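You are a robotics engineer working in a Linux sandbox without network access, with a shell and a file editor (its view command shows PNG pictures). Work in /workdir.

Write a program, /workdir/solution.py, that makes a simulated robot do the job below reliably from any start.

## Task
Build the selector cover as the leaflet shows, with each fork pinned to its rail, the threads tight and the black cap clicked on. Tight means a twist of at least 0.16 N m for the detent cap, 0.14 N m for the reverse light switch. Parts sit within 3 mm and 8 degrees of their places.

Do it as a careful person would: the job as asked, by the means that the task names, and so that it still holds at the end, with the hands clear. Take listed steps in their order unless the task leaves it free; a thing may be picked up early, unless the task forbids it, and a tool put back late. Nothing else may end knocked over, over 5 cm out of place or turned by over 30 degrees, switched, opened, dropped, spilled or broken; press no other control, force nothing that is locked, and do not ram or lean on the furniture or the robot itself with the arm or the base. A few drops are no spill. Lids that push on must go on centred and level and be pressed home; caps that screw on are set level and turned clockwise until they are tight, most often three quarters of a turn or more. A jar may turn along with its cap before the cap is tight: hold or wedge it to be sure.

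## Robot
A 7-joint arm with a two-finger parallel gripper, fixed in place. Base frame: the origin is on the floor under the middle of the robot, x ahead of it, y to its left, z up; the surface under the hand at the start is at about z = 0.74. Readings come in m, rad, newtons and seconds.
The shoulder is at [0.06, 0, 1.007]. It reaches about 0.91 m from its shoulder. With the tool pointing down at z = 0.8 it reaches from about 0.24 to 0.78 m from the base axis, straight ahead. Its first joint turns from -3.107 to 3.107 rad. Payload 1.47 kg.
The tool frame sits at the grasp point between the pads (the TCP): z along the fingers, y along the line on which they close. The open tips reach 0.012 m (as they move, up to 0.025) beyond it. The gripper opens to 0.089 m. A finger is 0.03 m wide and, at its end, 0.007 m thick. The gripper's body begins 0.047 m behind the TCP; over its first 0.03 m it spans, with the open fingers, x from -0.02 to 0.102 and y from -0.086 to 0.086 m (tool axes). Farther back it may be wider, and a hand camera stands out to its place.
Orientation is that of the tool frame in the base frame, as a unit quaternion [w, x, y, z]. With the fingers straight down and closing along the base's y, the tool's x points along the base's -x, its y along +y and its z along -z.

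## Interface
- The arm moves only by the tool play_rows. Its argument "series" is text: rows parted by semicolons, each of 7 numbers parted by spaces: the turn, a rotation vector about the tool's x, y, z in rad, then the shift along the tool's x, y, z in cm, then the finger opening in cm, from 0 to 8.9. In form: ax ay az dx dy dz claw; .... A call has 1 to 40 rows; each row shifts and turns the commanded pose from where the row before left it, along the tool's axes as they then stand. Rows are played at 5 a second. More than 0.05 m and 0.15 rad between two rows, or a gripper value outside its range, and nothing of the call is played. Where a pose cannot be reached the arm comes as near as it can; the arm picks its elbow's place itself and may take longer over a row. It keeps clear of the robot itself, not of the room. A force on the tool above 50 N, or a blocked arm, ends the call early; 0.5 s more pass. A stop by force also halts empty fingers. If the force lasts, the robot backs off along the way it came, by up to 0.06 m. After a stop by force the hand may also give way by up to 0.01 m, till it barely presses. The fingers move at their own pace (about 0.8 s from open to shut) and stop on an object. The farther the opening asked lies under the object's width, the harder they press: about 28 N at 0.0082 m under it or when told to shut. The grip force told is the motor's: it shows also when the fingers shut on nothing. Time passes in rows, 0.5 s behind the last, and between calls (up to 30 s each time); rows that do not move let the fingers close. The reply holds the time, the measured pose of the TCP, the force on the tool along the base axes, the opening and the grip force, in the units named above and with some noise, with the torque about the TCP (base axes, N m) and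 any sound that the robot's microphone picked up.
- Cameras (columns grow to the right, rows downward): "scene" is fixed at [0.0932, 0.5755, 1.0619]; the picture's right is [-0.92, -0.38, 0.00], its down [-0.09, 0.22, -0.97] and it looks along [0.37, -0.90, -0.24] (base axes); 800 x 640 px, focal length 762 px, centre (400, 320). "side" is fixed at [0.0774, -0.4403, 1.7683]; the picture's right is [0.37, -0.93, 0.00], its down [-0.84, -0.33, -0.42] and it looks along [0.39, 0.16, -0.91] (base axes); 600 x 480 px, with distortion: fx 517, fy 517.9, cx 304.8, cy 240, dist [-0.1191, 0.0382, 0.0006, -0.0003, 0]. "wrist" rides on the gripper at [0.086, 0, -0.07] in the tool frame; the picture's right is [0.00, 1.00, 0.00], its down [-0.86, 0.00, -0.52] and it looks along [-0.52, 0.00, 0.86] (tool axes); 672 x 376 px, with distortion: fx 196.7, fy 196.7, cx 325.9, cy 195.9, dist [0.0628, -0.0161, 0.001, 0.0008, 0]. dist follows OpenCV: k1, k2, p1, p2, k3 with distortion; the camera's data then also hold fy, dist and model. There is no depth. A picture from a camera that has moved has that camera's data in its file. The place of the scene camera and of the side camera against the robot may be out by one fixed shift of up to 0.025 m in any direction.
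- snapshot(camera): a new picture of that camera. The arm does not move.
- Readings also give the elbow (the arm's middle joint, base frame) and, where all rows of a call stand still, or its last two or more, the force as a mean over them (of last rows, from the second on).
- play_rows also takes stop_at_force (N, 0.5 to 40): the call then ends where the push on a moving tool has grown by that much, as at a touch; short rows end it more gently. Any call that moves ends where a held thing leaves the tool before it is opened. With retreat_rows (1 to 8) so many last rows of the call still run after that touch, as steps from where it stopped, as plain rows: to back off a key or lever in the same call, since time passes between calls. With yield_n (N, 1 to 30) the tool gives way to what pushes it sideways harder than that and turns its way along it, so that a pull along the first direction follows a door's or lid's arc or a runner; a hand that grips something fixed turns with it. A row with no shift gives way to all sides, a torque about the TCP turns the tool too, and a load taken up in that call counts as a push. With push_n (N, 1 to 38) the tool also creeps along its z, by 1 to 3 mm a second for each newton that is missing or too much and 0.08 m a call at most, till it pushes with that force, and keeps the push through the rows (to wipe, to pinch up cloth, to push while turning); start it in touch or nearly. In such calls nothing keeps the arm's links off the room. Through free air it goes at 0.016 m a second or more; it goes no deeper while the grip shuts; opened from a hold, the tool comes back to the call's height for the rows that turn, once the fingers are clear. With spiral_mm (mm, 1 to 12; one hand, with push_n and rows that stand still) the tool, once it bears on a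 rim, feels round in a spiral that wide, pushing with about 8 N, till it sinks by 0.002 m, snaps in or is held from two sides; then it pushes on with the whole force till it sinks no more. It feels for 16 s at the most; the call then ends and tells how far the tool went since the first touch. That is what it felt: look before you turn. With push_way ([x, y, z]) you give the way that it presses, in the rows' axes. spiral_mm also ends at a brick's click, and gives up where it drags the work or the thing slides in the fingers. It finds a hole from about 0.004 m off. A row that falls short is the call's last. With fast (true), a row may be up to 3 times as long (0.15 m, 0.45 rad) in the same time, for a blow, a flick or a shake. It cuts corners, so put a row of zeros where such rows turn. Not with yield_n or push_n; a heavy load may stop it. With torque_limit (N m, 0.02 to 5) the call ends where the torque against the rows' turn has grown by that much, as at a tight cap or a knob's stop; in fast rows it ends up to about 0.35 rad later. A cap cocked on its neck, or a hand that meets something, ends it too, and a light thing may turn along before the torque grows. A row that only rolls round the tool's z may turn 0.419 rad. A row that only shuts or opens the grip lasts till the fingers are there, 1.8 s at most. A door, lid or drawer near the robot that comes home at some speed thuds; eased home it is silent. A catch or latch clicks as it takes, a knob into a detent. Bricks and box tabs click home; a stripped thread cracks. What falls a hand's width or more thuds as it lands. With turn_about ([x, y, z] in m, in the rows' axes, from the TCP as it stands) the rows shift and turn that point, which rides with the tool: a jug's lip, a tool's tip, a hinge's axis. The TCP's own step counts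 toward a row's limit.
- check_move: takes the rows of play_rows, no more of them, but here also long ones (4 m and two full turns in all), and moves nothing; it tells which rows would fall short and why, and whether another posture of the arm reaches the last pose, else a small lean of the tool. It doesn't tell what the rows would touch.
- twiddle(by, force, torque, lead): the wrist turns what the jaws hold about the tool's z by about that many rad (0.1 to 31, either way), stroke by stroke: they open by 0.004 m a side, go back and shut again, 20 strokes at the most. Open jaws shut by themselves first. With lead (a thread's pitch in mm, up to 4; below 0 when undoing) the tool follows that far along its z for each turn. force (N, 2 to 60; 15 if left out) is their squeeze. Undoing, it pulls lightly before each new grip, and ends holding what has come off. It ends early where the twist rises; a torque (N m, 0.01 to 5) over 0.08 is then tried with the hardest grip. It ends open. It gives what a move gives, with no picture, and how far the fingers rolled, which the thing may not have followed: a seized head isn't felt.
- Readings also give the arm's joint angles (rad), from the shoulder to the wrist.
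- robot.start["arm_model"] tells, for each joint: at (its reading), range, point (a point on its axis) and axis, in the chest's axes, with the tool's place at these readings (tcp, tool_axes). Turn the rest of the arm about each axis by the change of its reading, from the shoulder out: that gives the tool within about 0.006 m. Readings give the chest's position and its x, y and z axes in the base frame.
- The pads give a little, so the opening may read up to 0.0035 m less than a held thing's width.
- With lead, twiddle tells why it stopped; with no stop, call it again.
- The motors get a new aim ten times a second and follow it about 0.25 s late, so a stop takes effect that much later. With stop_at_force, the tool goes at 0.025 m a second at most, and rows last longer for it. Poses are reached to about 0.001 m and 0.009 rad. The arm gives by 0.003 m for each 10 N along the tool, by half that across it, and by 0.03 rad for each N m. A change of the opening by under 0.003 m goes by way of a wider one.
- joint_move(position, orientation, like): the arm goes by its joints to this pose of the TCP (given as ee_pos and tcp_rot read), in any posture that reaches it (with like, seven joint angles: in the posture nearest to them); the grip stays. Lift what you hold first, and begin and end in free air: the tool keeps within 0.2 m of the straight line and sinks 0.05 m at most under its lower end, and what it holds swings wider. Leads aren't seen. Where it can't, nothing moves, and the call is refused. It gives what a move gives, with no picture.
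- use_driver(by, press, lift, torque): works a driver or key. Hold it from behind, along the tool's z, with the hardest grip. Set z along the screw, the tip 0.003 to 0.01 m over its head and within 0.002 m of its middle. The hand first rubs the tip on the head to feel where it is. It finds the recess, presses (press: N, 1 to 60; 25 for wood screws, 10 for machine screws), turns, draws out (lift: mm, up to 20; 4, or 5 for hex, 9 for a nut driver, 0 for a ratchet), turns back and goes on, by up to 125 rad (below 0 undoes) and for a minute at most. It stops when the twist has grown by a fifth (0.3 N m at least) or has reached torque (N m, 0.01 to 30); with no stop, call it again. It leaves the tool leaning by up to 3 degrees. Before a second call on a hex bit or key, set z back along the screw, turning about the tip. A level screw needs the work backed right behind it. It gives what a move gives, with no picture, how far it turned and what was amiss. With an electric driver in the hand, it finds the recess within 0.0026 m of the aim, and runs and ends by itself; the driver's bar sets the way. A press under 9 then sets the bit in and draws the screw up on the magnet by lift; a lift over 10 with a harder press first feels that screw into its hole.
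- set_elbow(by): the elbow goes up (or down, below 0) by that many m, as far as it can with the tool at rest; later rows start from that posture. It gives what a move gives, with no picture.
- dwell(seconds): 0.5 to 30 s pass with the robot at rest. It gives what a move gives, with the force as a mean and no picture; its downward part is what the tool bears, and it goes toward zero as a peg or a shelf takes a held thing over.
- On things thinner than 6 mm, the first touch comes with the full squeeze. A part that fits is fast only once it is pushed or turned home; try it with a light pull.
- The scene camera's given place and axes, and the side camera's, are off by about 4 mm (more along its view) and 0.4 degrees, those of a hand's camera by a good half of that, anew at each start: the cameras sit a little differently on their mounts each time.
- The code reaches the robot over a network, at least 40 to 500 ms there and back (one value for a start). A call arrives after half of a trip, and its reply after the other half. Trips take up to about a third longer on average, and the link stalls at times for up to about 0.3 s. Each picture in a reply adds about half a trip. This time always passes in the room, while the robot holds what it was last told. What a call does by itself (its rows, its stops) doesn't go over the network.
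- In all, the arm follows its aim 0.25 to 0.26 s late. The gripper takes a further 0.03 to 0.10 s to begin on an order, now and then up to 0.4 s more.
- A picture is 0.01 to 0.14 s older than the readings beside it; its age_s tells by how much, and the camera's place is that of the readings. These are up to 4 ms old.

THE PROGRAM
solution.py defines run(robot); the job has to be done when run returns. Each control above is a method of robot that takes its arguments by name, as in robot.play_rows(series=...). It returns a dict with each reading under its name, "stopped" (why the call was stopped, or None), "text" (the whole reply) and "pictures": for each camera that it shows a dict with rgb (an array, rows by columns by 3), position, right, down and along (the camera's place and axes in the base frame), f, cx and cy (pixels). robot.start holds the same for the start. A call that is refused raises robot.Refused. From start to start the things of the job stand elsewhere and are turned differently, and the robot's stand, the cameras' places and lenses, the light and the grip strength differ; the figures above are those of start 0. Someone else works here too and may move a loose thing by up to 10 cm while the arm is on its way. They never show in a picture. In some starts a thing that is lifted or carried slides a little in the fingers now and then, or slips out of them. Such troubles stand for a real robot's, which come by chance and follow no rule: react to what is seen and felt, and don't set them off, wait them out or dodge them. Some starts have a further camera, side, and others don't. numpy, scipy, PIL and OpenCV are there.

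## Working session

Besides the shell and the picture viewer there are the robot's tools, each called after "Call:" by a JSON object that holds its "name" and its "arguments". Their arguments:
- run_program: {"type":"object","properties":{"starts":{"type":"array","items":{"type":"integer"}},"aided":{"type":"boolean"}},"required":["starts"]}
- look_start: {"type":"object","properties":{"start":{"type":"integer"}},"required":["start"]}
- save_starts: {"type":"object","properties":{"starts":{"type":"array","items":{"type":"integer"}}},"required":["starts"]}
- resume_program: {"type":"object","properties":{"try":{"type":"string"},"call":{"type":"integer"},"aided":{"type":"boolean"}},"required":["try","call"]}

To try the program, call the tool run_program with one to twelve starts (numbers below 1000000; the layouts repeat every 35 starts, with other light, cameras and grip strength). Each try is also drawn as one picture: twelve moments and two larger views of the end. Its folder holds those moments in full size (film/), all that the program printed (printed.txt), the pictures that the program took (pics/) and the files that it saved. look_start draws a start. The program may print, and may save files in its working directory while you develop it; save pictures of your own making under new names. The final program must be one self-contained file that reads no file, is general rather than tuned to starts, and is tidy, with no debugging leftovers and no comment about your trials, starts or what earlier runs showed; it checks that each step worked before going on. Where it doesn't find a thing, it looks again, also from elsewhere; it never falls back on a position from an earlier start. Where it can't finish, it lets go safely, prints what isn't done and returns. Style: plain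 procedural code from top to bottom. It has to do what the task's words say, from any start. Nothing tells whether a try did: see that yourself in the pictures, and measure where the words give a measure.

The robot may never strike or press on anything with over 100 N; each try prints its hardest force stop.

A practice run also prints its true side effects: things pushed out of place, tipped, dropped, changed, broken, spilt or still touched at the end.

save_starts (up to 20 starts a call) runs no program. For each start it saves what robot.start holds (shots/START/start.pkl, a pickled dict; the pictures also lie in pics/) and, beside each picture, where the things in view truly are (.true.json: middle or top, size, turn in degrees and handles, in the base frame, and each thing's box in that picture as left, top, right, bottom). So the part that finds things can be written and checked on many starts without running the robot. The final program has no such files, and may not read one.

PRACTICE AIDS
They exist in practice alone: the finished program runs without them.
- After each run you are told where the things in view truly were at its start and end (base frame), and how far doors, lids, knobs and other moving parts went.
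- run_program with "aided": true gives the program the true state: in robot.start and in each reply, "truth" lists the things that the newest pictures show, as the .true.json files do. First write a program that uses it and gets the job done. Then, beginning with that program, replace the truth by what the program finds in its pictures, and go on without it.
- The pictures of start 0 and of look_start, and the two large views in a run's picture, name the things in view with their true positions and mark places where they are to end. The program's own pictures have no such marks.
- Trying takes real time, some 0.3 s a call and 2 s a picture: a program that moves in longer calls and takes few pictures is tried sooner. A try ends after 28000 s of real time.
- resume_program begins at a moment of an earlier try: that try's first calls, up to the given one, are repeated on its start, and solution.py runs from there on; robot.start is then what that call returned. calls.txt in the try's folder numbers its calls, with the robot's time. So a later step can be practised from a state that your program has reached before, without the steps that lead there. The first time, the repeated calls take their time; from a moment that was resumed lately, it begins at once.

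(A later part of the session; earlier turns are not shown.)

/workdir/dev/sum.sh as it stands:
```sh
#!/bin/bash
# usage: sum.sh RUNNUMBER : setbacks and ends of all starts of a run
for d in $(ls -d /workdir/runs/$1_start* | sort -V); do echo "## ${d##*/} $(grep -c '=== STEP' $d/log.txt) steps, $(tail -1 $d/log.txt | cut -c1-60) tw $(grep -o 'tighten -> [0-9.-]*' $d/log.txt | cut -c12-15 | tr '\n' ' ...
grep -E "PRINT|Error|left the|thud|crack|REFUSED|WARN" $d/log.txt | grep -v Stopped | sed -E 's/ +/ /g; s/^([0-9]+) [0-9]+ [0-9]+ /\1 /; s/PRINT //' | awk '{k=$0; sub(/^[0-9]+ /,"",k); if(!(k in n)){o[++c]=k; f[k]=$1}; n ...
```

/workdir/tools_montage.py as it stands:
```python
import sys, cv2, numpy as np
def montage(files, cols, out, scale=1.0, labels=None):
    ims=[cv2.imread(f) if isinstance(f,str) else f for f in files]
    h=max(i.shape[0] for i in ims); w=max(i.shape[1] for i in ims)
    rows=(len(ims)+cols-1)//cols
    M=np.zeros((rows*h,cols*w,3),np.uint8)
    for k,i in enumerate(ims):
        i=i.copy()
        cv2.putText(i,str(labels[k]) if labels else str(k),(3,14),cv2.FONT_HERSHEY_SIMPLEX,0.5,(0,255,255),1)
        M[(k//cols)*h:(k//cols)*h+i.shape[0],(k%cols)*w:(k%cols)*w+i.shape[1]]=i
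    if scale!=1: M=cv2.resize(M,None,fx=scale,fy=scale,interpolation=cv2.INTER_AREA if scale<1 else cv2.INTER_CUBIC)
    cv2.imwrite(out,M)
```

```bash
cd /workdir; bash dev/sum.sh 038 | grep -v "test drop"
```

```text
## 038_start2 15 steps, 985 1545 111  END mem 300.48 tw 0.25 0.23 0.20 
   304 HEARD ['stopped in row 3: the held thing left the tool; the commanded pose is now the measured one'] 
   304 STOP stopped in row 3: the held thing left the tool; the commande F [0.0, 0.7, 1.3] left 24.7 
   414 TESTDROP plunger [102. 68. 110.] 
## 038_start3 15 steps, 1330 2191 194  END mem 310.02 tw 0.25 0.25 0.22 
   130 TESTDROP big fork [ 17. 152. 100.] 
   519 TESTDROP pin [-39. -36. 126.] 
   629 pin: the pin does not go into its socket x2
   789 TESTDROP plunger [-218. 249. 55.] 
## 038_start4 15 steps, 1119 1786 140  END mem 294.292 tw 0.21 0.06 0.24 0.22 
   197 TESTDROP cap [ -11. -152. 96.] 
## 038_start6 15 steps, 1017 1659 132  END mem 325.016 tw 0.23 0.25 0.21 
   376 pin: there is no clear way for the arm 
## 038_start11 15 steps, 1064 1822 142  END mem 315.388 tw 0.23 0.22 0.23 
   239 TESTDROP rail [ 180. -430. 39.] 
   274 TESTDROP rail [ 181. -424. 55.] 
   503 HEARD ['heard: thud'] 
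   503 TESTDROP plunger [-112. -223. 133.] 
## 038_start12 15 steps, 1099 1822 139  END mem 287.464 tw 0.25 0.26 0.20 
   277 TESTDROP rail [ 77. 330. 62.] 
## 038_start13 15 steps, 1248 1948 205  END mem 326.408 tw 0.22 0.22 0.20 
   417 rail: the rail is not in line with its seat 
   582 pin: there is no clear way for the arm 
   993 TESTDROP switch [160. -68. 131.] 
## 038_start14 3 steps, 376 604 85  END mem 325.508 tw 
   295 rail: there is no room to turn the rail x14
## 038_start15 15 steps, 1334 2130 184  END mem 326.72 tw 0.26 0.25 0.22 
   15 REFUSED joint_move it found no way there; nothing moved x8
   193 HEARD ['stopped in row 1: the held thing left the tool; the commanded pose is now the measured one'] 
   193 rail: the rail slipped out of the fingers x2
   292 rail: the fingers did not close on the rail x2
   367 rail: the rail is not in line with its seat 
   389 HEARD ['stopped in row 6: the held thing left the tool; the commanded pose is now the measured one'] 
   667 plunger: there is no clear way for the arm 
   1259 breather: the breather does not go into its seat 
## 038_start16 15 steps, 1044 1535 134  END mem 312.12 tw 0.23 0.25 0.23 
   181 TESTDROP small fork [ 25. -149. 69.] 
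## 038_start23 6 steps, 890 1407 223  END mem 328.592 tw 
   110 big fork: the big fork is no longer where it was 
   306 HEARD ['stopped in row 4: the held thing left the tool; the commanded pose is now the measured one'] x4
   306 rail: the rail slipped out of the fingers x10
   337 HEARD ['stopped in row 3: the held thing left the tool; the commanded pose is now the measured one'] x4
   536 HEARD ['stopped in row 1: the held thing left the tool; the commanded pose is now the measured one'] 
   600 HEARD ['heard: thud, thud, thud, thud', 'stopped in row 1: the held thing left the tool; the commanded pose is 
   601 HEARD ['heard: thud'] 
   631 TESTDROP rail [ 55. -186. 63.] 
   890 pin: no pin is in sight 
   890 CAP no sight 
## 038_start134 15 steps, 1169 1865 146  END mem 320.58 tw 0.23 0.23 0.21 
   189 rail: the fingers did not close on the rail x3
   395 pin: there is no clear way for the arm 
   545 TESTDROP plunger [ 307. -179. 62.] 
```

```bash
cd /workdir && ls && wc -l src/*.py && bash dev/sum.sh 038 | tail -80
```

```text
__pycache__
dev
pics
runs
shots
solution.py
src
start0
tmp
tools_montage.py
tools_truth.py
    85 src/a_maths.py
   112 src/b_solids.py
   117 src/c_shapes.py
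   151 src/d_fitting.py
   441 src/e_finding.py
   148 src/f_arm.py
    87 src/g_moving.py
   218 src/h_looking.py
   233 src/i_planning.py
   248 src/j_handling.py
   369 src/k_building.py
  2209 total
## 038_start2 15 steps, 985 1545 111  END mem 300.48 tw 0.25 0.23 0.20 
   304 HEARD ['stopped in row 3: the held thing left the tool; the commanded pose is now the measured one'] 
   304 STOP stopped in row 3: the held thing left the tool; the commande F [0.0, 0.7, 1.3] left 24.7 
   414 TESTDROP plunger [102. 68. 110.] 
   414 plunger: test drop 
## 038_start3 15 steps, 1330 2191 194  END mem 310.02 tw 0.25 0.25 0.22 
   130 TESTDROP big fork [ 17. 152. 100.] 
   130 big fork: test drop 
   519 TESTDROP pin [-39. -36. 126.] 
   519 pin: test drop 
   629 pin: the pin does not go into its socket x2
   789 TESTDROP plunger [-218. 249. 55.] 
   789 plunger: test drop 
## 038_start4 15 steps, 1119 1786 140  END mem 294.292 tw 0.21 0.06 0.24 0.22 
   197 TESTDROP cap [ -11. -152. 96.] 
   197 rail: test drop 
## 038_start6 15 steps, 1017 1659 132  END mem 325.016 tw 0.23 0.25 0.21 
   376 pin: there is no clear way for the arm 
## 038_start11 15 steps, 1064 1822 142  END mem 315.388 tw 0.23 0.22 0.23 
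   239 TESTDROP rail [ 180. -430. 39.] 
   239 rail: test drop x2
   274 TESTDROP rail [ 181. -424. 55.] 
   503 HEARD ['heard: thud'] 
   503 TESTDROP plunger [-112. -223. 133.] 
   503 plunger: test drop 
## 038_start12 15 steps, 1099 1822 139  END mem 287.464 tw 0.25 0.26 0.20 
   277 TESTDROP rail [ 77. 330. 62.] 
   277 rail: test drop 
## 038_start13 15 steps, 1248 1948 205  END mem 326.408 tw 0.22 0.22 0.20 
   417 rail: the rail is not in line with its seat 
   582 pin: there is no clear way for the arm 
   993 TESTDROP switch [160. -68. 131.] 
   993 switch: test drop 
## 038_start14 3 steps, 376 604 85  END mem 325.508 tw 
   295 rail: there is no room to turn the rail x14
## 038_start15 15 steps, 1334 2130 184  END mem 326.72 tw 0.26 0.25 0.22 
   15 REFUSED joint_move it found no way there; nothing moved x8
   193 HEARD ['stopped in row 1: the held thing left the tool; the commanded pose is now the measured one'] 
   193 rail: the rail slipped out of the fingers x2
   292 rail: the fingers did not close on the rail x2
   367 rail: the rail is not in line with its seat 
   389 HEARD ['stopped in row 6: the held thing left the tool; the commanded pose is now the measured one'] 
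   667 plunger: there is no clear way for the arm 
   1259 breather: the breather does not go into its seat 
## 038_start16 15 steps, 1044 1535 134  END mem 312.12 tw 0.23 0.25 0.23 
   181 TESTDROP small fork [ 25. -149. 69.] 
   181 small fork: test drop 
## 038_start23 6 steps, 890 1407 223  END mem 328.592 tw 
   110 big fork: the big fork is no longer where it was 
   306 HEARD ['stopped in row 4: the held thing left the tool; the commanded pose is now the measured one'] x4
   306 rail: the rail slipped out of the fingers x10
   337 HEARD ['stopped in row 3: the held thing left the tool; the commanded pose is now the measured one'] x4
   536 HEARD ['stopped in row 1: the held thing left the tool; the commanded pose is now the measured one'] 
   600 HEARD ['heard: thud, thud, thud, thud', 'stopped in row 1: the held thing left the tool; the commanded pose is 
   601 HEARD ['heard: thud'] 
   631 TESTDROP rail [ 55. -186. 63.] 
   631 rail: test drop 
   890 pin: no pin is in sight 
   890 CAP no sight 
## 038_start134 15 steps, 1169 1865 146  END mem 320.58 tw 0.23 0.23 0.21 
   189 rail: the fingers did not close on the rail x3
   395 pin: there is no clear way for the arm 
   545 TESTDROP plunger [ 307. -179. 62.] 
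   545 plunger: test drop 
```

```bash
cd /workdir && cat src/k_building.py
```

```text
# ---------------------------------------------------------------- the rails

RAIL_OUT, RAIL_IN = -0.134, -0.073


def make_room(cell):
    """Pushes the empty cover on by its rear posts, as far as the leaflet or the clutter would be in the rails' way."""
    heads, lengths = np.array([(x, -0.087 + RAIL_OUT, 0.031) for x in (-0.044, -0.024, 0.024, 0.044)]), np.arange(0, 0.1, 0.002)
    for _ in range(3):
        chart, way = chart_of(cell, cell.parts), cell.cover.pose[:3, 1]
        length = lengths[np.argmax(rise(chart_of(cell, []).near, shifted(cell.cover.pose, np.outer(lengths, way)), heads) < 0)]
        if not length:
            return
        cell.claw = 0.06
        tools = cell.cover.pose @ pose((0, 0.016, 0.037 + tip_reach(cell.claw)), turn(np.outer((90, 270), DEG * Z)) @ DOWN)
        T = tools[arm_room(cell, chart, tools).argmax()]
        travel(cell, chart, T)
        reach(cell, T)
        feel(cell, (length + 0.015) * way, 38, 0.002)
        move_cover(cell, shifted(cell.cover.pose, ((cell.tool[:3, 3] - T[:3, 3]) @ way - 0.005) * way))
        move(cell, line(cell.aim, shifted(cell.aim, -0.008 * way)))
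        withdraw(cell)
        refind_cover(cell)


def clear_corridor(cell, seat):
    """Sets aside the loose parts that stand in the way of the next rail."""
    point = apply(seat, -0.09 * Y)
    refresh(cell, close_views(cell, point * [1, 1, 0] + (TABLE + 0.015) * Z, 3, 0.18), point, 0.13)
    for _ in range(8):
        for part in [part for part in cell.parts if not part.placed and all(part is not rail for rail in loose(cell, 'rail')[:1])]:
            x, y, z = apply(inverse(seat) @ part.pose, part.shape.edges[:, 0]).T
            if np.any((z > -0.014) & (y > -0.17) & (y < 0) & (abs(x) < np.where(y > -0.13, 0.03, 0.016))):
                break
        else:
            return
        part = closely_seen(cell, part.name, middle_of(part))
        if part:
            dislodge(cell, part)


def slide_in(cell, step, plan):
    """Feeds the held rail through the front post and its fork, as far as the fingers have room."""
    local, chart = inverse(cell.cover.pose) @ plan.goal, chart_of(cell, cell.parts)
    home = aloft(cell, chart, cell.cover.pose @ shifted(local, -RAIL_OUT * Y) @ inverse(cell.held.in_hand))
    line_up(cell, shifted(local, (RAIL_IN * (arm_room(cell, chart, home[None])[0] < 0) - RAIL_OUT) * Y))
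    T, way = cell.cover.pose @ local @ inverse(cell.held.in_hand), cell.cover.pose[:3, 1]
    travel(cell, chart, T)
    reach(cell, T)
    lengths = np.arange(RAIL_IN - RAIL_OUT, 0.09, 0.001)
    clear = rise(chart.near, shifted(T, np.outer(lengths, way)), np.vstack(hand_points(round((plan.width + PLAY) / MM)))) < 0
    length = lengths[max(np.argmin(np.append(clear, False)) - 1, 0)]
    for offset in search_offsets(Z, cell.cover.pose[:3, 0]):
        gone = (cell.tool[:3, 3] - T[:3, 3]) @ way
        move(cell, line(cell.aim, shifted(cell.aim, offset)))
        if not feel(cell, (length - gone) * way, 7, 0.0015):
            return let_go(cell)
        gone = (cell.tool[:3, 3] - T[:3, 3]) @ way
        move(cell, line(cell.aim, shifted(T, (gone - 0.004) * way)))
    if gone > 0.05:
        return let_go(cell)
    move(cell, line(cell.aim, T, 0.004))
    raise Setback('the rail does not go through its fork')


def roll_of(part, seat):
    """How far a rail is rolled from having its pin hole upright."""
    hole = seat[:3, :3].T @ part.pose[:3, 2]
    return wrap(2 * np.arctan2(hole[0], hole[2])) / 2


def home_rail(cell, step, part, seat):
    """Turns a rail that sticks in the cover till its pin hole stands upright, then pushes it home."""
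    roll, out = roll_of(part, seat), -(inverse(seat) @ part.pose)[1, 3]
    square = seat @ pose(-out * Y)
    if abs(roll) > 18 * DEG:
        for most in (45, 30, 15):
            poses = [square @ pose(0 * Y, turn(angle * Y)) for angle in (roll, roll - np.clip(roll, -most * DEG, most * DEG))]
            shaft = station(cell, part, poses, grips=cell.grips['rail'][:2])
            plan = transfer(shaft, shaft)
            if np.isfinite(plan.cost):
                break
        else:
            raise Setback('there is no room to turn the rail')
        part.pose = poses[0]
        take(cell, part, plan.hold, plan.width)
        part.pose = poses[1]
        move(cell, spaced(lambda f: turned(cell.aim, f * turn_of(poses[1][:3, :3] @ poses[0][:3, :3].T), seat[:3, 3]), 0.01, 0.08))
    elif abs(roll) > 4 * DEG and not hasattr(part, 'squared'):
        head = station(cell, part, [square], grips=cell.grips['rail'][-1:])
        plan = transfer(head, head)
        if np.isinf(plan.cost):
            raise Setback('there is no room to square the rail')
        part.pose = square
        take(cell, part, plan.hold, plan.width)
        part.squared = True
    elif out > 0.0012:
        out = poke(cell, part, apply(part.pose, -0.0248 * Y) - 0.004 * Z, seat[:3, 1], out, 7)
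        part.pose = seat @ pose(-out * Y, turn(roll * Y))
        return False
    else:
        return True
    set_claw(cell, plan.width + PLAY)
    withdraw(cell)
    return False


# ---------------------------------------------------------------- the threads

PITCH = 0.0015


def stroke_of(cell, part, low):
    """The best clockwise stroke for which there is room, down to the pose `low`: its grip, its first hold and its angle.

    A stroke is a whole number of facets long, unless the part is snug already.
    """
    poses, picks, options = [part.pose, low], np.ix_([0, 1, 23, 2, 22], range(4)), []
    charts = charts_with(cell, part, poses)
    for rank, grip in enumerate(cell.grips[part.name][:2]):
        costs, holds, _ = turn_costs(cell, charts, poses, Record(**vars(grip) | dict(holds=grip.holds[picks])), 24)
        costs, step = costs + 2 * grip.costs[picks], 24 // grip.turns
        for first, lean, depth in np.argwhere(np.isfinite(costs[::step])) * [step, 1, 1]:
            run = costs[(first - np.arange(24)) % 24, lean, depth]
            length = min(np.argmin(np.append(np.isfinite(run), False)) - 1, 21)
            length = length // step * step or length * (part.twist > 0.05)
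            if length:
                cost = run[:length + 1].mean() + 20 / length + 3 * (lean > 0) + 30 * rank
                options.append((cost, grip, holds[first, lean, depth], length * 15 * DEG))
    if not options:
        raise Setback(f'there is no room to turn the {part.name}')
    return min(options, key=lambda option: option[0])[1:]


def twist(cell, axis, angle, sink, row, **options):
    """Turns the tool clockwise about an upright axis, sinking as it goes; returns the angle reached and any stop."""
    before, start = cell.reply['joint angles'][6], cell.tool
    stop = play(cell, spaced(lambda f: shifted(turned(cell.aim, -f * angle * Z, axis), -f * sink * Z), 0.02, row), **options)
    reached, rolled = -turn_of(cell.tool[:3, :3] @ start[:3, :3].T)[2], cell.reply['joint angles'][6] - before
    return reached + 2 * np.pi * round((rolled - reached) / (2 * np.pi)), stop


def torque_about(cell, axis):
    reply = cell.robot.dwell(seconds=0.5)
    return reply['wrist_torque'][2] + np.cross(cell.tool[:3, 3] - axis, reply['force'])[2]


def tighten(cell, axis, angle, enough, width):
    """Turns on in small steps till the twist is enough or the stroke ends, then opens; returns the highest twist held."""
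    torques, highest = [0, 0], 0
    while len(torques) * 0.035 < angle and highest < enough:
        move(cell, [turned(cell.aim, -0.035 * Z, axis)])
        torques.append(torque_about(cell, axis))
        highest = max(highest, np.mean(torques[-3:]))
    set_claw(cell, width + PLAY)
    return highest - np.mean([torque_about(cell, axis) for _ in range(6)])


def screw_down(cell, step, part, seat):
    """Runs a threaded part down stroke by stroke, then tightens it and measures the twist."""
    high, axis = (inverse(seat) @ part.pose)[2, 3], seat[:3, 3]
    if part.twist > step.twist + 0.015 and high < 0.002:
        return True
    low = pose(axis, turn(bearing(part.pose[:3, 0]) * Z))
    part.pose = shifted(low, high * Z)
    grip, hold, angle = stroke_of(cell, part, low)
    take(cell, part, hold, grip.width)
    facet, used = 2 * np.pi / grip.turns, 0
    for _ in range(int(30 / angle) + 2):
        sink = np.clip(high, 0, PITCH * (angle - used) / (2 * np.pi))
        reached, stop = twist(cell, axis, angle - used, sink + 0.0003, 0.14, torque_limit=0.09)
        high -= sink * reached / (angle - used)
        part.pose = shifted(turned(low, -(used + reached) * Z, axis), high * Z)
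        back = facet * np.floor((used + reached) / facet + 0.15)
        used += reached - back
        set_claw(cell, grip.width + PLAY)
        twist(cell, axis, -back, 0, 0.42, fast=True)
        settle(cell, shifted(turned(low, -used * Z, axis), high * Z) @ hold)
        shut_on(cell, part, grip.width)
        if stop or used > angle - 0.1:
            break
    start = cell.tool
    part.twist = tighten(cell, axis, min(angle - used, 1.6), step.twist + 0.07, grip.width)
    part.pose = turned(part.pose, turn_of(cell.tool[:3, :3] @ start[:3, :3].T) * Z, axis)
    withdraw(cell)
    return False


# ---------------------------------------------------------------- the other seats

def press_home(cell, step, part, seat):
    """Presses a part down that has not sunk to its seat, or that has yet to click."""
    high = (inverse(seat) @ part.pose)[2, 3]
    if high < 0.0013 and (part.name != 'breather' or cell.clicks):
        return True
    if not step.press:
        part.placed = False
        raise Setback(f'the {part.name} does not lie in its seat')
    poke(cell, part, apply(seat, (high + part.shape.corners[:, 2].max()) * Z), -Z, high, step.press)
    return False


# ---------------------------------------------------------------- the job

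def step_of(name, place, depth, **details):
    """A step: the part, its seat in the cover's frame, and how deep it goes in (mm).

    `slack` is how far short of the seat the fingers may let go, `leeway` how far short it may stop, and
    `thread` how far it stands over its seat before it is screwed down.
    """
    axes = turn(np.pi / 2 * Y) if name == 'interlock' else np.eye(3)
    usual = dict(slack=0, leeway=0.0015, thread=0, press=0, enter=lower_in, finish=press_home)
    return Record(name=name, seat=pose(np.array(place) * MM, axes), depth=depth * MM, **usual | details)


def leaflet_steps():
    sides = (-34, 34)
    return [step_of('big fork', (-34, -11, 27.6), 4, leeway=0.0022), step_of('small fork', (34, -11, 27.6), 4, leeway=0.0022),
            *[step_of('rail', (x, -62, 40), 0, enter=slide_in, finish=home_rail) for x in sides],
            *[step_of('pin', (x, -21, 29.4), 23, slack=0.012, leeway=0.004, press=12) for x in sides],
            step_of('interlock', (-27, -53, 39.7), 20, leeway=0.003),
            *[step_of('plunger', (x, 50, 44.5), 18, slack=0.008, leeway=0.004, press=5) for x in sides],
            *[step_of('spring', (x, 50, 72.3), 11, slack=0.005, leeway=0.003, press=3) for x in sides],
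            *[step_of('cap', (x, 50, 54), 30, leeway=0.004, thread=0.005, twist=0.16, finish=screw_down) for x in sides],
            step_of('switch', (-90, -38, 20), 6, leeway=0.0025, thread=0.004, twist=0.14, finish=screw_down),
            step_of('breather', (90, -38, 26.7), 9, leeway=0.004, press=22)]


def goals_of(cell, step, part):
    """The stations at which a step's part can be handed over to the cover."""
    seat = cell.cover.pose @ shifted(step.seat, step.thread * Z)
    if step.name == 'rail':
        return [station(cell, part, [seat @ pose(RAIL_OUT * Y), seat @ pose(RAIL_IN * Y)])]
    ends = [seat] + [seat @ turned(pose(), np.pi * X, part.shape.middle)] * (step.name in ('spring', 'interlock'))
    return [station(cell, part, [T], step.slack) for T in ends]


def bring(cell, step):
    """Moves a step's part into the cover and returns it, or to a spare place on its way there."""
    if step.name == 'rail':
        clear_corridor(cell, cell.cover.pose @ step.seat)
    elif not any(part.placed for part in cell.parts):
        make_room(cell)
    part = locate(cell, step.name)
    goals = goals_of(cell, step, part)
    if all(np.isinf(goal.costs).all() for goal in goals):
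        raise Setback(f'there is no room to put the {step.name} in')
    plan = next_move(cell, part, goals)
    if np.isinf(plan.cost):
        return dislodge(cell, part)
    pick_up(cell, part, plan)
    if not any(plan.end is goal for goal in goals):
        return set_down(cell, plan)
    step.enter(cell, step, plan)
    part.placed = True
    if (inverse(cell.cover.pose @ step.seat) @ part.pose)[2, 2] < 0:
        part.pose = part.pose @ turned(pose(), np.pi * (Y if step.name == 'rail' else X), part.shape.middle)
    return part


def stances_in(step, part, seat, wide):
    """Poses in which a part that was put in may stand; `wide` adds the unlikely ones."""
    if step.name == 'rail':
        return [part.pose @ pose(y * MM * Y, turn(roll * Y)) for y in range(-48 if wide else -4, 9, 4)
                for roll in np.arange(0, 180, 30 if wide else 15) * DEG]
    highs = np.arange(0, (step.depth if wide else part.pose[2, 3] - seat[2, 3]) + 0.004, 0.0025)
    poses = [pose(seat[:3, 3] + high * Z, part.pose[:3, :3]) for high in highs]
    leans = [lean * DEG * heading(way * DEG) for lean in (12, 28) for way in np.arange(0, 360, 60)] * wide
    return poses + [turned(T, lean, T[:3, 3]) for T in poses[::2] for lean in leans]


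def inspect(cell, step, part):
    """Finds how a part that was put in stands in the cover; a setback if it is not in line with its seat."""
    others = cell.large + [other for other in cell.parts if other is not part]
    axis, play = (1, spread(1.5, 5)) if step.name == 'rail' else (2, spread(1.5, 3))
    for wide in (False, True):
        views = close_views(cell, part.pose[:3, 3] if step.name == 'rail' else middle_of(part), 2 + 2 * wide)
        track_cover(cell, views)
        seat = cell.cover.pose @ step.seat
        guesses = [thing_at(cell, part.name, T) for T in [part.pose] + stances_in(step, part, seat, wide)]
        supports = [fit(cell, views, guess, play, others, reaches=(3, 2, 1.5, 1.5)) for guess in guesses]
        found = guesses[np.argmax(supports)].pose
        off = inverse(seat) @ found
        aside = np.delete(apply(off, part.shape.middle) - part.shape.middle, axis)
        seen = max(supports) * min(paint_match(cell, views, part.shape, found[None], np.zeros((1, 3))).item(), 0.45) ** 0.5 > 0.27
        if seen and np.linalg.norm(aside) < 0.0025 and off[axis, axis] > np.cos(7 * DEG):
            part.pose = found
            return seat
    part.pose, part.placed = found, False
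    if not seen:
        forget(cell, part)
        refresh(cell, views, seat[:3, 3], 0.1)
    raise Setback(f'the {part.name} is not in line with its seat')


def presumed_in(cell, step, spot):
    """The step's part as it would stand in its seat, if it was lost right over that; it has yet to be seen there."""
    part = thing_at(cell, step.name, cell.cover.pose @ shifted(step.seat, step.thread * Z))
    if step.name == 'rail':
        part.pose = part.pose @ pose(RAIL_IN * Y)
    if spot is None or np.linalg.norm((spot - part.pose[:3, 3])[:2]) > 0.06:
        return None
    part.placed = True
    cell.parts.append(part)
    return part


def carry_out(cell, step):
    """Works at one step of the leaflet till it is seen to be done."""
    part, cell.shunned = None, []
    for _ in range(45):
        try:
            if cell.upset:
                part = presumed_in(cell, step, recover(cell)) or part
            cell.upset = False
            if not (part and part.placed):
                part = bring(cell, step)
            if part and step.finish(cell, step, part, inspect(cell, step, part)):
                return
        except Setback as setback:
            print(f'{step.name}: {setback}')
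            cell.upset = True
            if len(cell.shunned) > 12:
                break
    raise Setback(f'the {step.name} could not be fitted')


def get_bearings(cell):
    for phase in (0, 0.27, -0.27):
        try:
            return find_fixtures(cell, phase)
        except Setback as setback:
            print(f'Looking again: {setback}')
    raise Setback('the cover and the things around it could not be found')


def stand_clear(cell):
    """Sets down what is still in the hand, and lifts the hand."""
    for _ in range(4):
        try:
            if cell.held or cell.upset:
                recover(cell)
            break
        except Setback as setback:
            print(f'Letting go: {setback}')
    play(cell, line(cell.aim, shifted(cell.aim, 0.05 * Z)))


def connect(robot):
    cell = Record(robot=robot, model=robot.start['arm_model'], shapes=all_shapes(), mount=np.eye(4), clarity=1, claw=WIDE, in_step=True,
                  held=None, clicks=0, upset=False, shunned=[], parts=[], leads=[], boards=[], large=[], clutter=np.uint16(0))
    cell.grips = {name: [grip_of(cell.shapes[name], *grip) for grip in GRIPS[name.split()[-1]]] for name in COUNTS}
    note(cell, robot.start, tool_of(robot.start))
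    return cell


def run(robot):
    cell, steps = connect(robot), leaflet_steps()
    try:
        get_bearings(cell)
        survey(cell)
        while steps:
            carry_out(cell, steps[0])
            steps.pop(0)
    except Setback as setback:
        print(f'Stopped: {setback}. Not done: {", ".join(step.name for step in steps)}.')
    stand_clear(cell)
```

```bash
cd /workdir && cat src/j_handling.py
```

```text
# ---------------------------------------------------------------- handling parts

def reach(cell, T):
    if not descend(cell, T):
        raise Setback('the hand met something on its way down')


def descend(cell, T):
    """Lowers the tool straight down to a pose and sets it there exactly; returns False where it touches on the way."""
    over = shifted(T, max(0, cell.aim[2, 3] - T[2, 3]) * Z)
    if max(gap_between(cell.aim, over)) > 0.002:
        move(cell, line(cell.aim, over))
    if play(cell, line(cell.aim, T, 0.004), stop_at_force=3):
        return gap_between(cell.tool, T)[0] < 0.003
    settle(cell, T)
    return True


def withdraw(cell):
    """Lifts the hand clear; at the end of the arm's reach it draws the hand in as well."""
    for _ in range(5):
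        if not play(cell, line(cell.aim, aloft(cell, chart_of(cell, cell.parts), cell.aim), 0.012)):
            return
        move(cell, [shifted(cell.aim, 0.015 * unit(SHOULDER - cell.aim[:3, 3]))])
    raise Setback('the hand cannot be lifted clear')


def holds(cell, width):
    return cell.reply['gripper_force'] > 4 and -0.0062 < cell.reply['grip_width'] - width < 0.003


def shut_on(cell, part, width, squeeze=0.0085):
    set_claw(cell, width - squeeze)
    if not holds(cell, width):
        raise Setback(f'the fingers did not close on the {part.name}')


def take(cell, part, hold, width, play=PLAY):
    """Grips a part with the tool at `hold` in the part's frame; the first time, only if a last look still shows it there."""
    cell.claw, part.misses = width + play, part.misses + 1
    travel(cell, chart_of(cell, cell.parts), part.pose @ hold)
    seen = thing_at(cell, part.name, part.pose)
    others = cell.large + [other for other in cell.parts if other is not part]
    if part.misses == 1 and 0 < fit(cell, [look(cell)], seen, spread(0.5, 1), others, reaches=(2, 1.5)) < 0.3:
        raise Setback(f'the {part.name} is no longer where it was')
    reach(cell, part.pose @ hold)
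    shut_on(cell, part, width)
    part.misses = 0


def pick_up(cell, part, plan):
    """Takes a part up; the jaws centre it, but leave it as it lies between the pads."""
    take(cell, part, plan.hold, plan.width, plan.play)
    miss = inverse(cell.tool) @ part.pose @ plan.hold
    part.in_hand = pose(miss[:3, 3] * [1, 0, 1], turn(turn_of(miss[:3, :3]) * Y)) @ inverse(plan.hold)
    part.width, cell.held = plan.width, part
    forget(cell, part)
    draw_out = way_off(cell, part)[-1][:3, 3] - part.pose[:3, 3]
    if draw_out.any():
        feel(cell, draw_out, 8, 0.004)
    withdraw(cell)


def hanging(cell, views, slide=0, swing=0):
    """Fits the held part in the tool's frame, from where a slide (mm) and a swing (degrees) between the pads would leave it."""
    part, sag, moved = cell.held, axes_from(Y, -cell.tool[2, :3]), bool(slide or swing)
    errors = [(0.5 + 2 * moved) * MM, (0.5 + 0.3 * moved) * MM, 0.15 * MM, 0.3 * DEG, 0.3 * DEG, (0.7 + 4 * moved) * DEG]
    frame = np.kron(np.eye(2), sag)
    swung = turned(part.in_hand, swing * DEG * Y, (tip_reach(part.width) - 0.005) * Z)
    guess = thing_at(cell, part.name, shifted(swung, slide * MM * sag[:, 0]))
    support = fit(cell, [Record(**vars(view) | {'stated': CAMERA}) for view in views], guess,
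                  frame @ np.diag(np.square(errors)) @ frame.T, reaches=(3, 2, 1.5, 1.5))
    guess.evidence = (support - 0.45) * guess.outline / len(views) if support else -np.inf
    return guess


def measure_held(cell):
    """Looks at the held part against two backgrounds; returns the views. A part that has swung far is a setback."""
    part, chart = cell.held, chart_of(cell, cell.parts)
    views = [look(cell)]
    besides = np.array([aloft(cell, chart, cell.aim @ pose((x, y, 0))) for x in (0.012, -0.012) for y in (0.012, -0.012)])
    move(cell, line(cell.aim, besides[np.minimum(arm_room(cell, chart, besides), 0.3).argmax()]))
    views.append(look(cell))
    if not holds(cell, part.width):
        raise Setback(f'the {part.name} is no longer between the fingers')
    steady = hanging(cell, views)
    guesses = [hanging(cell, views, slide) for slide in (2.5, 5, 8)]
    guesses += [hanging(cell, views, 1, side * swing) for swing in (7, 15, 25, 37, 50, 70) for side in (-1, 1)]
    best = max(guesses, key=lambda guess: guess.evidence)
    before, part.in_hand = part.in_hand, (best if best.evidence > steady.evidence + 35 else steady).pose
    part.pose = cell.tool @ part.in_hand
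    if gap_between(before, part.in_hand)[1] > 10 * DEG:
        raise Setback(f'the {part.name} has swung between the fingers')
    return views


def line_up(cell, local):
    """Carries the held part over a pose in the cover's frame and looks at both; returns the tool pose that puts it there."""
    travel(cell, chart_of(cell, cell.parts), cell.cover.pose @ local @ inverse(cell.held.in_hand))
    track_cover(cell, measure_held(cell))
    return cell.cover.pose @ local @ inverse(cell.held.in_hand)


def wiggle(cell, way, force):
    """Presses lightly along a way, feeling around in a widening spiral; returns whether the tool sank."""
    start, angles = cell.tool[:3, 3], np.sqrt(np.arange(61) * 11.0)
    spiral = 0.08 * MM * angles[:, None] * heading(angles) @ axes_from(way, cell.tool[:3, 1]).T
    for first in range(0, 60, 4):
        play(cell, [shifted(cell.aim, by - spiral[first]) for by in spiral[first + 1:first + 5]],
             push_n=force, push_way=(way @ cell.aim[:3, :3]).tolist())
        if (cell.tool[:3, 3] - start) @ way > 0.002:
            return True
    return False


def sink(cell, T, depth, lift, leeway):
    """Lowers the held part into a hole, feeling around where it is held up; returns whether it got to `lift` over the pose."""
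    reach(cell, shifted(T, (depth + 0.004) * Z))
    for _ in range(3):
        feel(cell, (T[2, 3] + (lift if lift > 0.0005 else -0.002) - cell.tool[2, 3]) * Z, 3.5, 0.001)
        if cell.tool[2, 3] - T[2, 3] < lift + leeway:
            return True
        if not wiggle(cell, -Z, 3):
            break
    return False


def let_go(cell):
    part, cell.held = cell.held, None
    part.pose = cell.tool @ part.in_hand
    cell.parts.append(part)
    set_claw(cell, part.width + PLAY)
    withdraw(cell)


def feel(cell, by, force, step=0.0012):
    """Creeps along a shift till the tool is pushed back; returns whether it was."""
    return bool(play(cell, line(cell.aim, shifted(cell.aim, by), step), stop_at_force=force))


def work_in(cell, way, force):
    """Presses along a way, feeling around where the part is held up, till it sinks no more."""
    play(cell, [cell.aim] * 3, push_n=force, spiral_mm=2, push_way=(way @ cell.aim[:3, :3]).tolist())


def set_down(cell, plan):
    """Puts the held part on a spare place, and lets go where it is felt to bear."""
    part = cell.held
    travel(cell, chart_of(cell, cell.parts), plan.goal @ inverse(part.in_hand))
    measure_held(cell)
    T = plan.goal @ inverse(part.in_hand)
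    if plan.end and in_socket(part, plan.goal):
        if not sink(cell, T, 0.016, plan.lift, 0.004):
            raise Setback(f'the {part.name} does not go into its socket')
    elif descend(cell, shifted(T, (plan.lift + 0.006) * Z)):
        feel(cell, -0.009 * Z, 2.5)
    let_go(cell)


def put_aside(cell):
    """Sets the held part down in a way that it can rest, if its grasp allows that, else just as it hangs."""
    part, hold = cell.held, inverse(cell.held.in_hand)
    grip = Record(**vars(cell.grips[part.name][0]) | dict(holds=hold[None, None], costs=np.zeros(1), width=part.width, closing=hold[:3, 1]))
    grip.closing = unit(np.cross(grip.axis, np.cross(grip.closing, grip.axis)))
    here, spares = Record(costs=np.zeros(1), holds=hold[None], widths=[part.width]), spare_poses(cell, part)
    plans = [transfer(here, station(cell, part, [T], 0.005, [grip])) for T in spares]
    for spin in np.arange(-2, 3) * 45 * DEG:
        for T in best_places(part, *clear_spots(cell, part), turn(spin * Z) @ DOWN @ part.in_hand[:3, :3])[:1]:
            over = rise(chart_of(cell, cell.parts).near, (T @ hold)[None], np.vstack(hand_points(round((part.width + PLAY) / MM))))[0]
            plans.append(Record(cost=12 + abs(spin) + 300 * max(over, 0), goal=shifted(T, max(over + MM, 0) * Z), lift=0, end=None))
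    set_down(cell, min(plans, key=lambda plan: plan.cost))


def dislodge(cell, part):
    """Moves a loose part to a spare place, or where it cannot be gripped, shoves it a little way."""
    plan = way_out(cell, part)
    if plan:
        pick_up(cell, part, plan)
        return set_down(cell, plan)
    cell.claw, part.misses = 0.0, part.misses + 1
    T, by = shove_of(cell, part)
    travel(cell, chart_of(cell, cell.parts), T)
    reach(cell, T)
    feel(cell, by, 6, 0.003)
    part.pose = shifted(part.pose, max((cell.tool[:3, 3] - T[:3, 3]) @ unit(by) - 0.004, 0) * unit(by))
    move(cell, line(cell.aim, shifted(cell.aim, -0.004 * unit(by))))
    withdraw(cell)


def search_offsets(first, second):
    """Sideways shifts at which to try a fit again."""
    return [radius * MM * (np.cos(angle) * first + np.sin(angle) * second) for radius, angle in
            [(0, 0), (0, 0)] + [(0.9, k * np.pi / 2) for k in (0, 2, 1, 3)] + [(1.7, k * np.pi / 2 + 0.8) for k in (0, 2, 1, 3)]]


def lower_in(cell, step, plan):
    local = inverse(cell.cover.pose) @ plan.goal
    for _ in range(3):
        if sink(cell, line_up(cell, local), step.depth, plan.lift, step.leeway):
            return let_go(cell)
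    raise Setback(f'the {step.name} does not go into its seat')


def poke(cell, part, spot, way, distance, force):
    """Pushes a part at a spot with the shut fingers for a distance; returns how much of that is left."""
    level = abs(way[2]) < 0.5
    spins = (90, 270) if level else np.arange(0, 360, 15)
    axes = np.array([cell.cover.pose[:3, :3] @ turn(spin * DEG * Z) @ turn(tilt * DEG * Y) @ DOWN for spin in spins for tilt in (0, -8, 8, -16, 16)])
    tips = (hand_points(0)[0] - tip_reach(0) * Z) @ axes.transpose(0, 2, 1)
    leads = np.where(np.linalg.norm(np.cross(tips, way), axis=2) < (0.013 if level else 0.007), tips @ way, -1).max(1)
    tools = pose(spot - np.outer(leads, way) - tip_reach(0) * axes[..., 2], axes)[:, None]
    others = chart_of(cell, [other for other in cell.parts if other is not part])
    costs = sum(pose_costs(cell, others, shifted(tools, along * way))[0] for along in (-0.005, distance))
    if not np.isfinite(costs).any():
        raise Setback(f'there is no room to push the {part.name}')
    T, cell.claw = tools[costs.argmin(), 0], 0.0
    travel(cell, chart_of(cell, cell.parts), shifted(T, -0.005 * way))
    reach(cell, shifted(T, -0.005 * way))
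    feel(cell, (distance + 0.009 + 0.0004 * force) * way, force, 0.002)
    for _ in range(2):
        if (cell.tool[:3, 3] - T[:3, 3]) @ way < distance - 0.003:
            work_in(cell, way, min(force, 8))
    left = distance - (cell.tool[:3, 3] - T[:3, 3]) @ way
    move(cell, line(cell.aim, shifted(cell.aim, -0.004 * way)))
    withdraw(cell)
    return max(left, 0)


def recover(cell):
    """After a setback: frees the hand and lifts it clear. Returns the spot under which a part was lost and not found again."""
    lost = cell.held if cell.held and not holds(cell, cell.held.width) else None
    if lost:
        cell.held = None
    else:
        cell.shunned.append(cell.target)
    if not cell.held:
        set_claw(cell, max(cell.claw, cell.reply['grip_width'] + PLAY))
    below = cell.tool[:3, 3] * [1, 1, 0] + (TABLE + 0.02) * Z
    withdraw(cell)
    if cell.cover.lost:
        refind_cover(cell)
    if cell.held:
        put_aside(cell)
    if lost:
        refresh(cell, close_views(cell, below, 4, 0.19), below, 0.14)
    return below if lost and lost.name in missing(cell) else None
```

```bash
cd /workdir && bash dev/lg.sh 038_start14 2 80; cat dev/lg.sh dev/p.py; cat runs/038_start14/printed.txt | tail -30
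```

```text
216 342 51 === STEP 2 rail
216 342 51 clear_corridor [406 504 780.] tilt 0
228 358 52 locate -> <rail [105 705 751.] tilt 89 m0.63>
228 358 54 next_move -> <plan c0.3 lift 0.0 hold [22.39 0 22.73] r[62.28 -80.83 79.85]>
228 358 54 pick_up
234 371 54 shut_on -> w 11.2 f 19 F [0.0, -0.7, 0.6]
247 398 55 feel -> False tool [-34.27 -82.83 56.6 ] F [2.01 0.67 -3 ]
253 406 56 inspect -> [-0.67 -48.07 -0.73] r[0.89 89.85 0.39]
267 430 58 inspect -> [0.59 -48.31 -0.82] r[0.72 44 0.35]
280 451 60 inspect -> [0.46 -48.86 -0.64] r[0.37 -0.07 0.04]
280 451 60 poke <rail [366 534 779.] tilt 0 m0.63> [346.8 549.02 775.2 ] [793.39 -608.71 0 ] 0.0489 7
286 464 60 STOP force F [-0.3, 0.1, -0.5] left 46.1
286 464 60 feel -> True tool [-33.74 -139.61 60.1 ] F [0.1 -0.3 -0.5]
287 483 60 F [-5.5, 4.1, -1.4]
287 483 60 SPIRAL [-34.54 -101.78 57.8 ] ['the tool went since the first touch: [0.0008, 0.0009, -0.0018]'] None
289 485 61 poke -> 0
295 493 62 inspect -> [-0.28 0.34 -0 ] r[0.51 160.16 0.58]
295 493 62 PRINT rail: there is no room to turn the rail
295 493 62 recover
301 502 63 inspect -> [-0.37 -0.24 -0.14] r[0.1 159.61 0.78]
301 502 64 PRINT rail: there is no room to turn the rail
301 502 64 recover
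307 510 65 inspect -> [-0.33 -0.26 -0.2 ] r[0.27 159.89 0.53]
307 510 66 PRINT rail: there is no room to turn the rail
307 510 66 recover
313 518 67 inspect -> [-0.37 -0.12 -0.43] r[0.27 160.02 0.66]
313 518 68 PRINT rail: there is no room to turn the rail
313 518 68 recover
319 526 69 inspect -> [-0.43 -0.25 -0.46] r[0.37 160.16 0.62]
319 526 70 PRINT rail: there is no room to turn the rail
319 526 70 recover
325 535 71 inspect -> [-0.35 -0.31 -0.2 ] r[0.29 159.79 0.61]
325 535 72 PRINT rail: there is no room to turn the rail
325 535 72 recover
331 543 73 inspect -> [-0.36 -0.27 -0.35] r[0.26 159.85 0.59]
331 543 74 PRINT rail: there is no room to turn the rail
331 543 74 recover
337 551 75 inspect -> [-0.43 -0.17 -0.5 ] r[0.43 160.09 0.72]
337 551 75 PRINT rail: there is no room to turn the rail
337 551 75 recover
343 559 77 inspect -> [-0.45 -0.12 -0.52] r[0.3 160.11 0.39]
343 559 77 PRINT rail: there is no room to turn the rail
343 559 77 recover
349 567 78 inspect -> [-0.4 0.03 -0.36] r[0.1 159.96 0.55]
349 567 78 PRINT rail: there is no room to turn the rail
349 567 78 recover
355 574 80 inspect -> [-0.37 -0.25 -0.37] r[0.3 160.05 0.63]
355 574 80 PRINT rail: there is no room to turn the rail
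355 574 80 recover
361 582 81 inspect -> [-0.37 -0.3 -0.32] r[0.25 160.1 0.58]
361 582 82 PRINT rail: there is no room to turn the rail
361 582 82 recover
367 591 83 inspect -> [-0.39 -0.34 -0.46] r[0.26 159.97 0.76]
367 591 83 PRINT rail: there is no room to turn the rail
367 591 83 recover
373 598 85 inspect -> [-0.44 -0.24 -0.61] r[0.48 160.03 0.9 ]
373 598 85 PRINT rail: there is no room to turn the rail
373 598 85 PRINT Stopped: the rail could not be fitted Not done: rail, rail, pin, pin, interlock, plunger, plunger, spring, spring, cap, cap
373 598 85 recover
376 604 85 END mem 325.508
#!/bin/bash
# usage: lg.sh RUNDIRPREFIX [from-step] [maxlines] : compact log
d=$(ls -d /workdir/runs/$1 | tail -1)
sed -n "/=== STEP ${2:-0} /,\$p" $d/log.txt | grep -v -E "held d|press_home -> |home_rail step|press_home step|screw_down step|-> False$|locate [a-z ]*$|lower_in|slide_in" | sed -E 's/stopped in row [0-9]*: the force on the tool changed by as m[a-z ]*/force /; s/ +/ /g; s/\[ /[/g; s/pick_up <.*/pick_up/; s/\. / /g' | cut -c1-140 | head -${3:-80}
# p.py run_start:call[z] ... : snapshots (z = zoom on the middle)
import sys,glob,cv2,numpy as np
sys.path.insert(0,'/workdir')
from tools_montage import montage
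def pic(r,c):
    run='/workdir/runs/'+r.replace('_','_start')
    snaps=[int(l.split()[0]) for l in open(run+'/calls.txt') if 'snapshot' in l]
    fs=sorted(glob.glob(run+'/pics/*wrist.png'),key=lambda f:int(f.split('/')[-1].split('_')[0]))[-len(snaps):]
    snaps=snaps[-len(fs):]
    k=max(i for i,x in enumerate(snaps) if x<=c);return cv2.imread(fs[k]),snaps[k]
if __name__=='__main__':
    ims=[];lab=[]
    for a in sys.argv[1:]:
        if ':' in a: r,a=a.split(':')
        im,k=pic(r,int(a.rstrip('z')))
        ims.append(cv2.resize(im[120:270,192:460],(538,301),interpolation=cv2.INTER_CUBIC) if a.endswith('z') else cv2.resize(im,(538,301),interpolation=cv2.INTER_AREA));lab.append('%s:%d'%(r,k))
    montage(ims,3,'/workdir/tmp/a.png',labels=lab)
Stopped: the rail could not be fitted. Not done: rail, rail, pin, pin, interlock, plunger, plunger, spring, spring, cap, cap, switch, breather.
```

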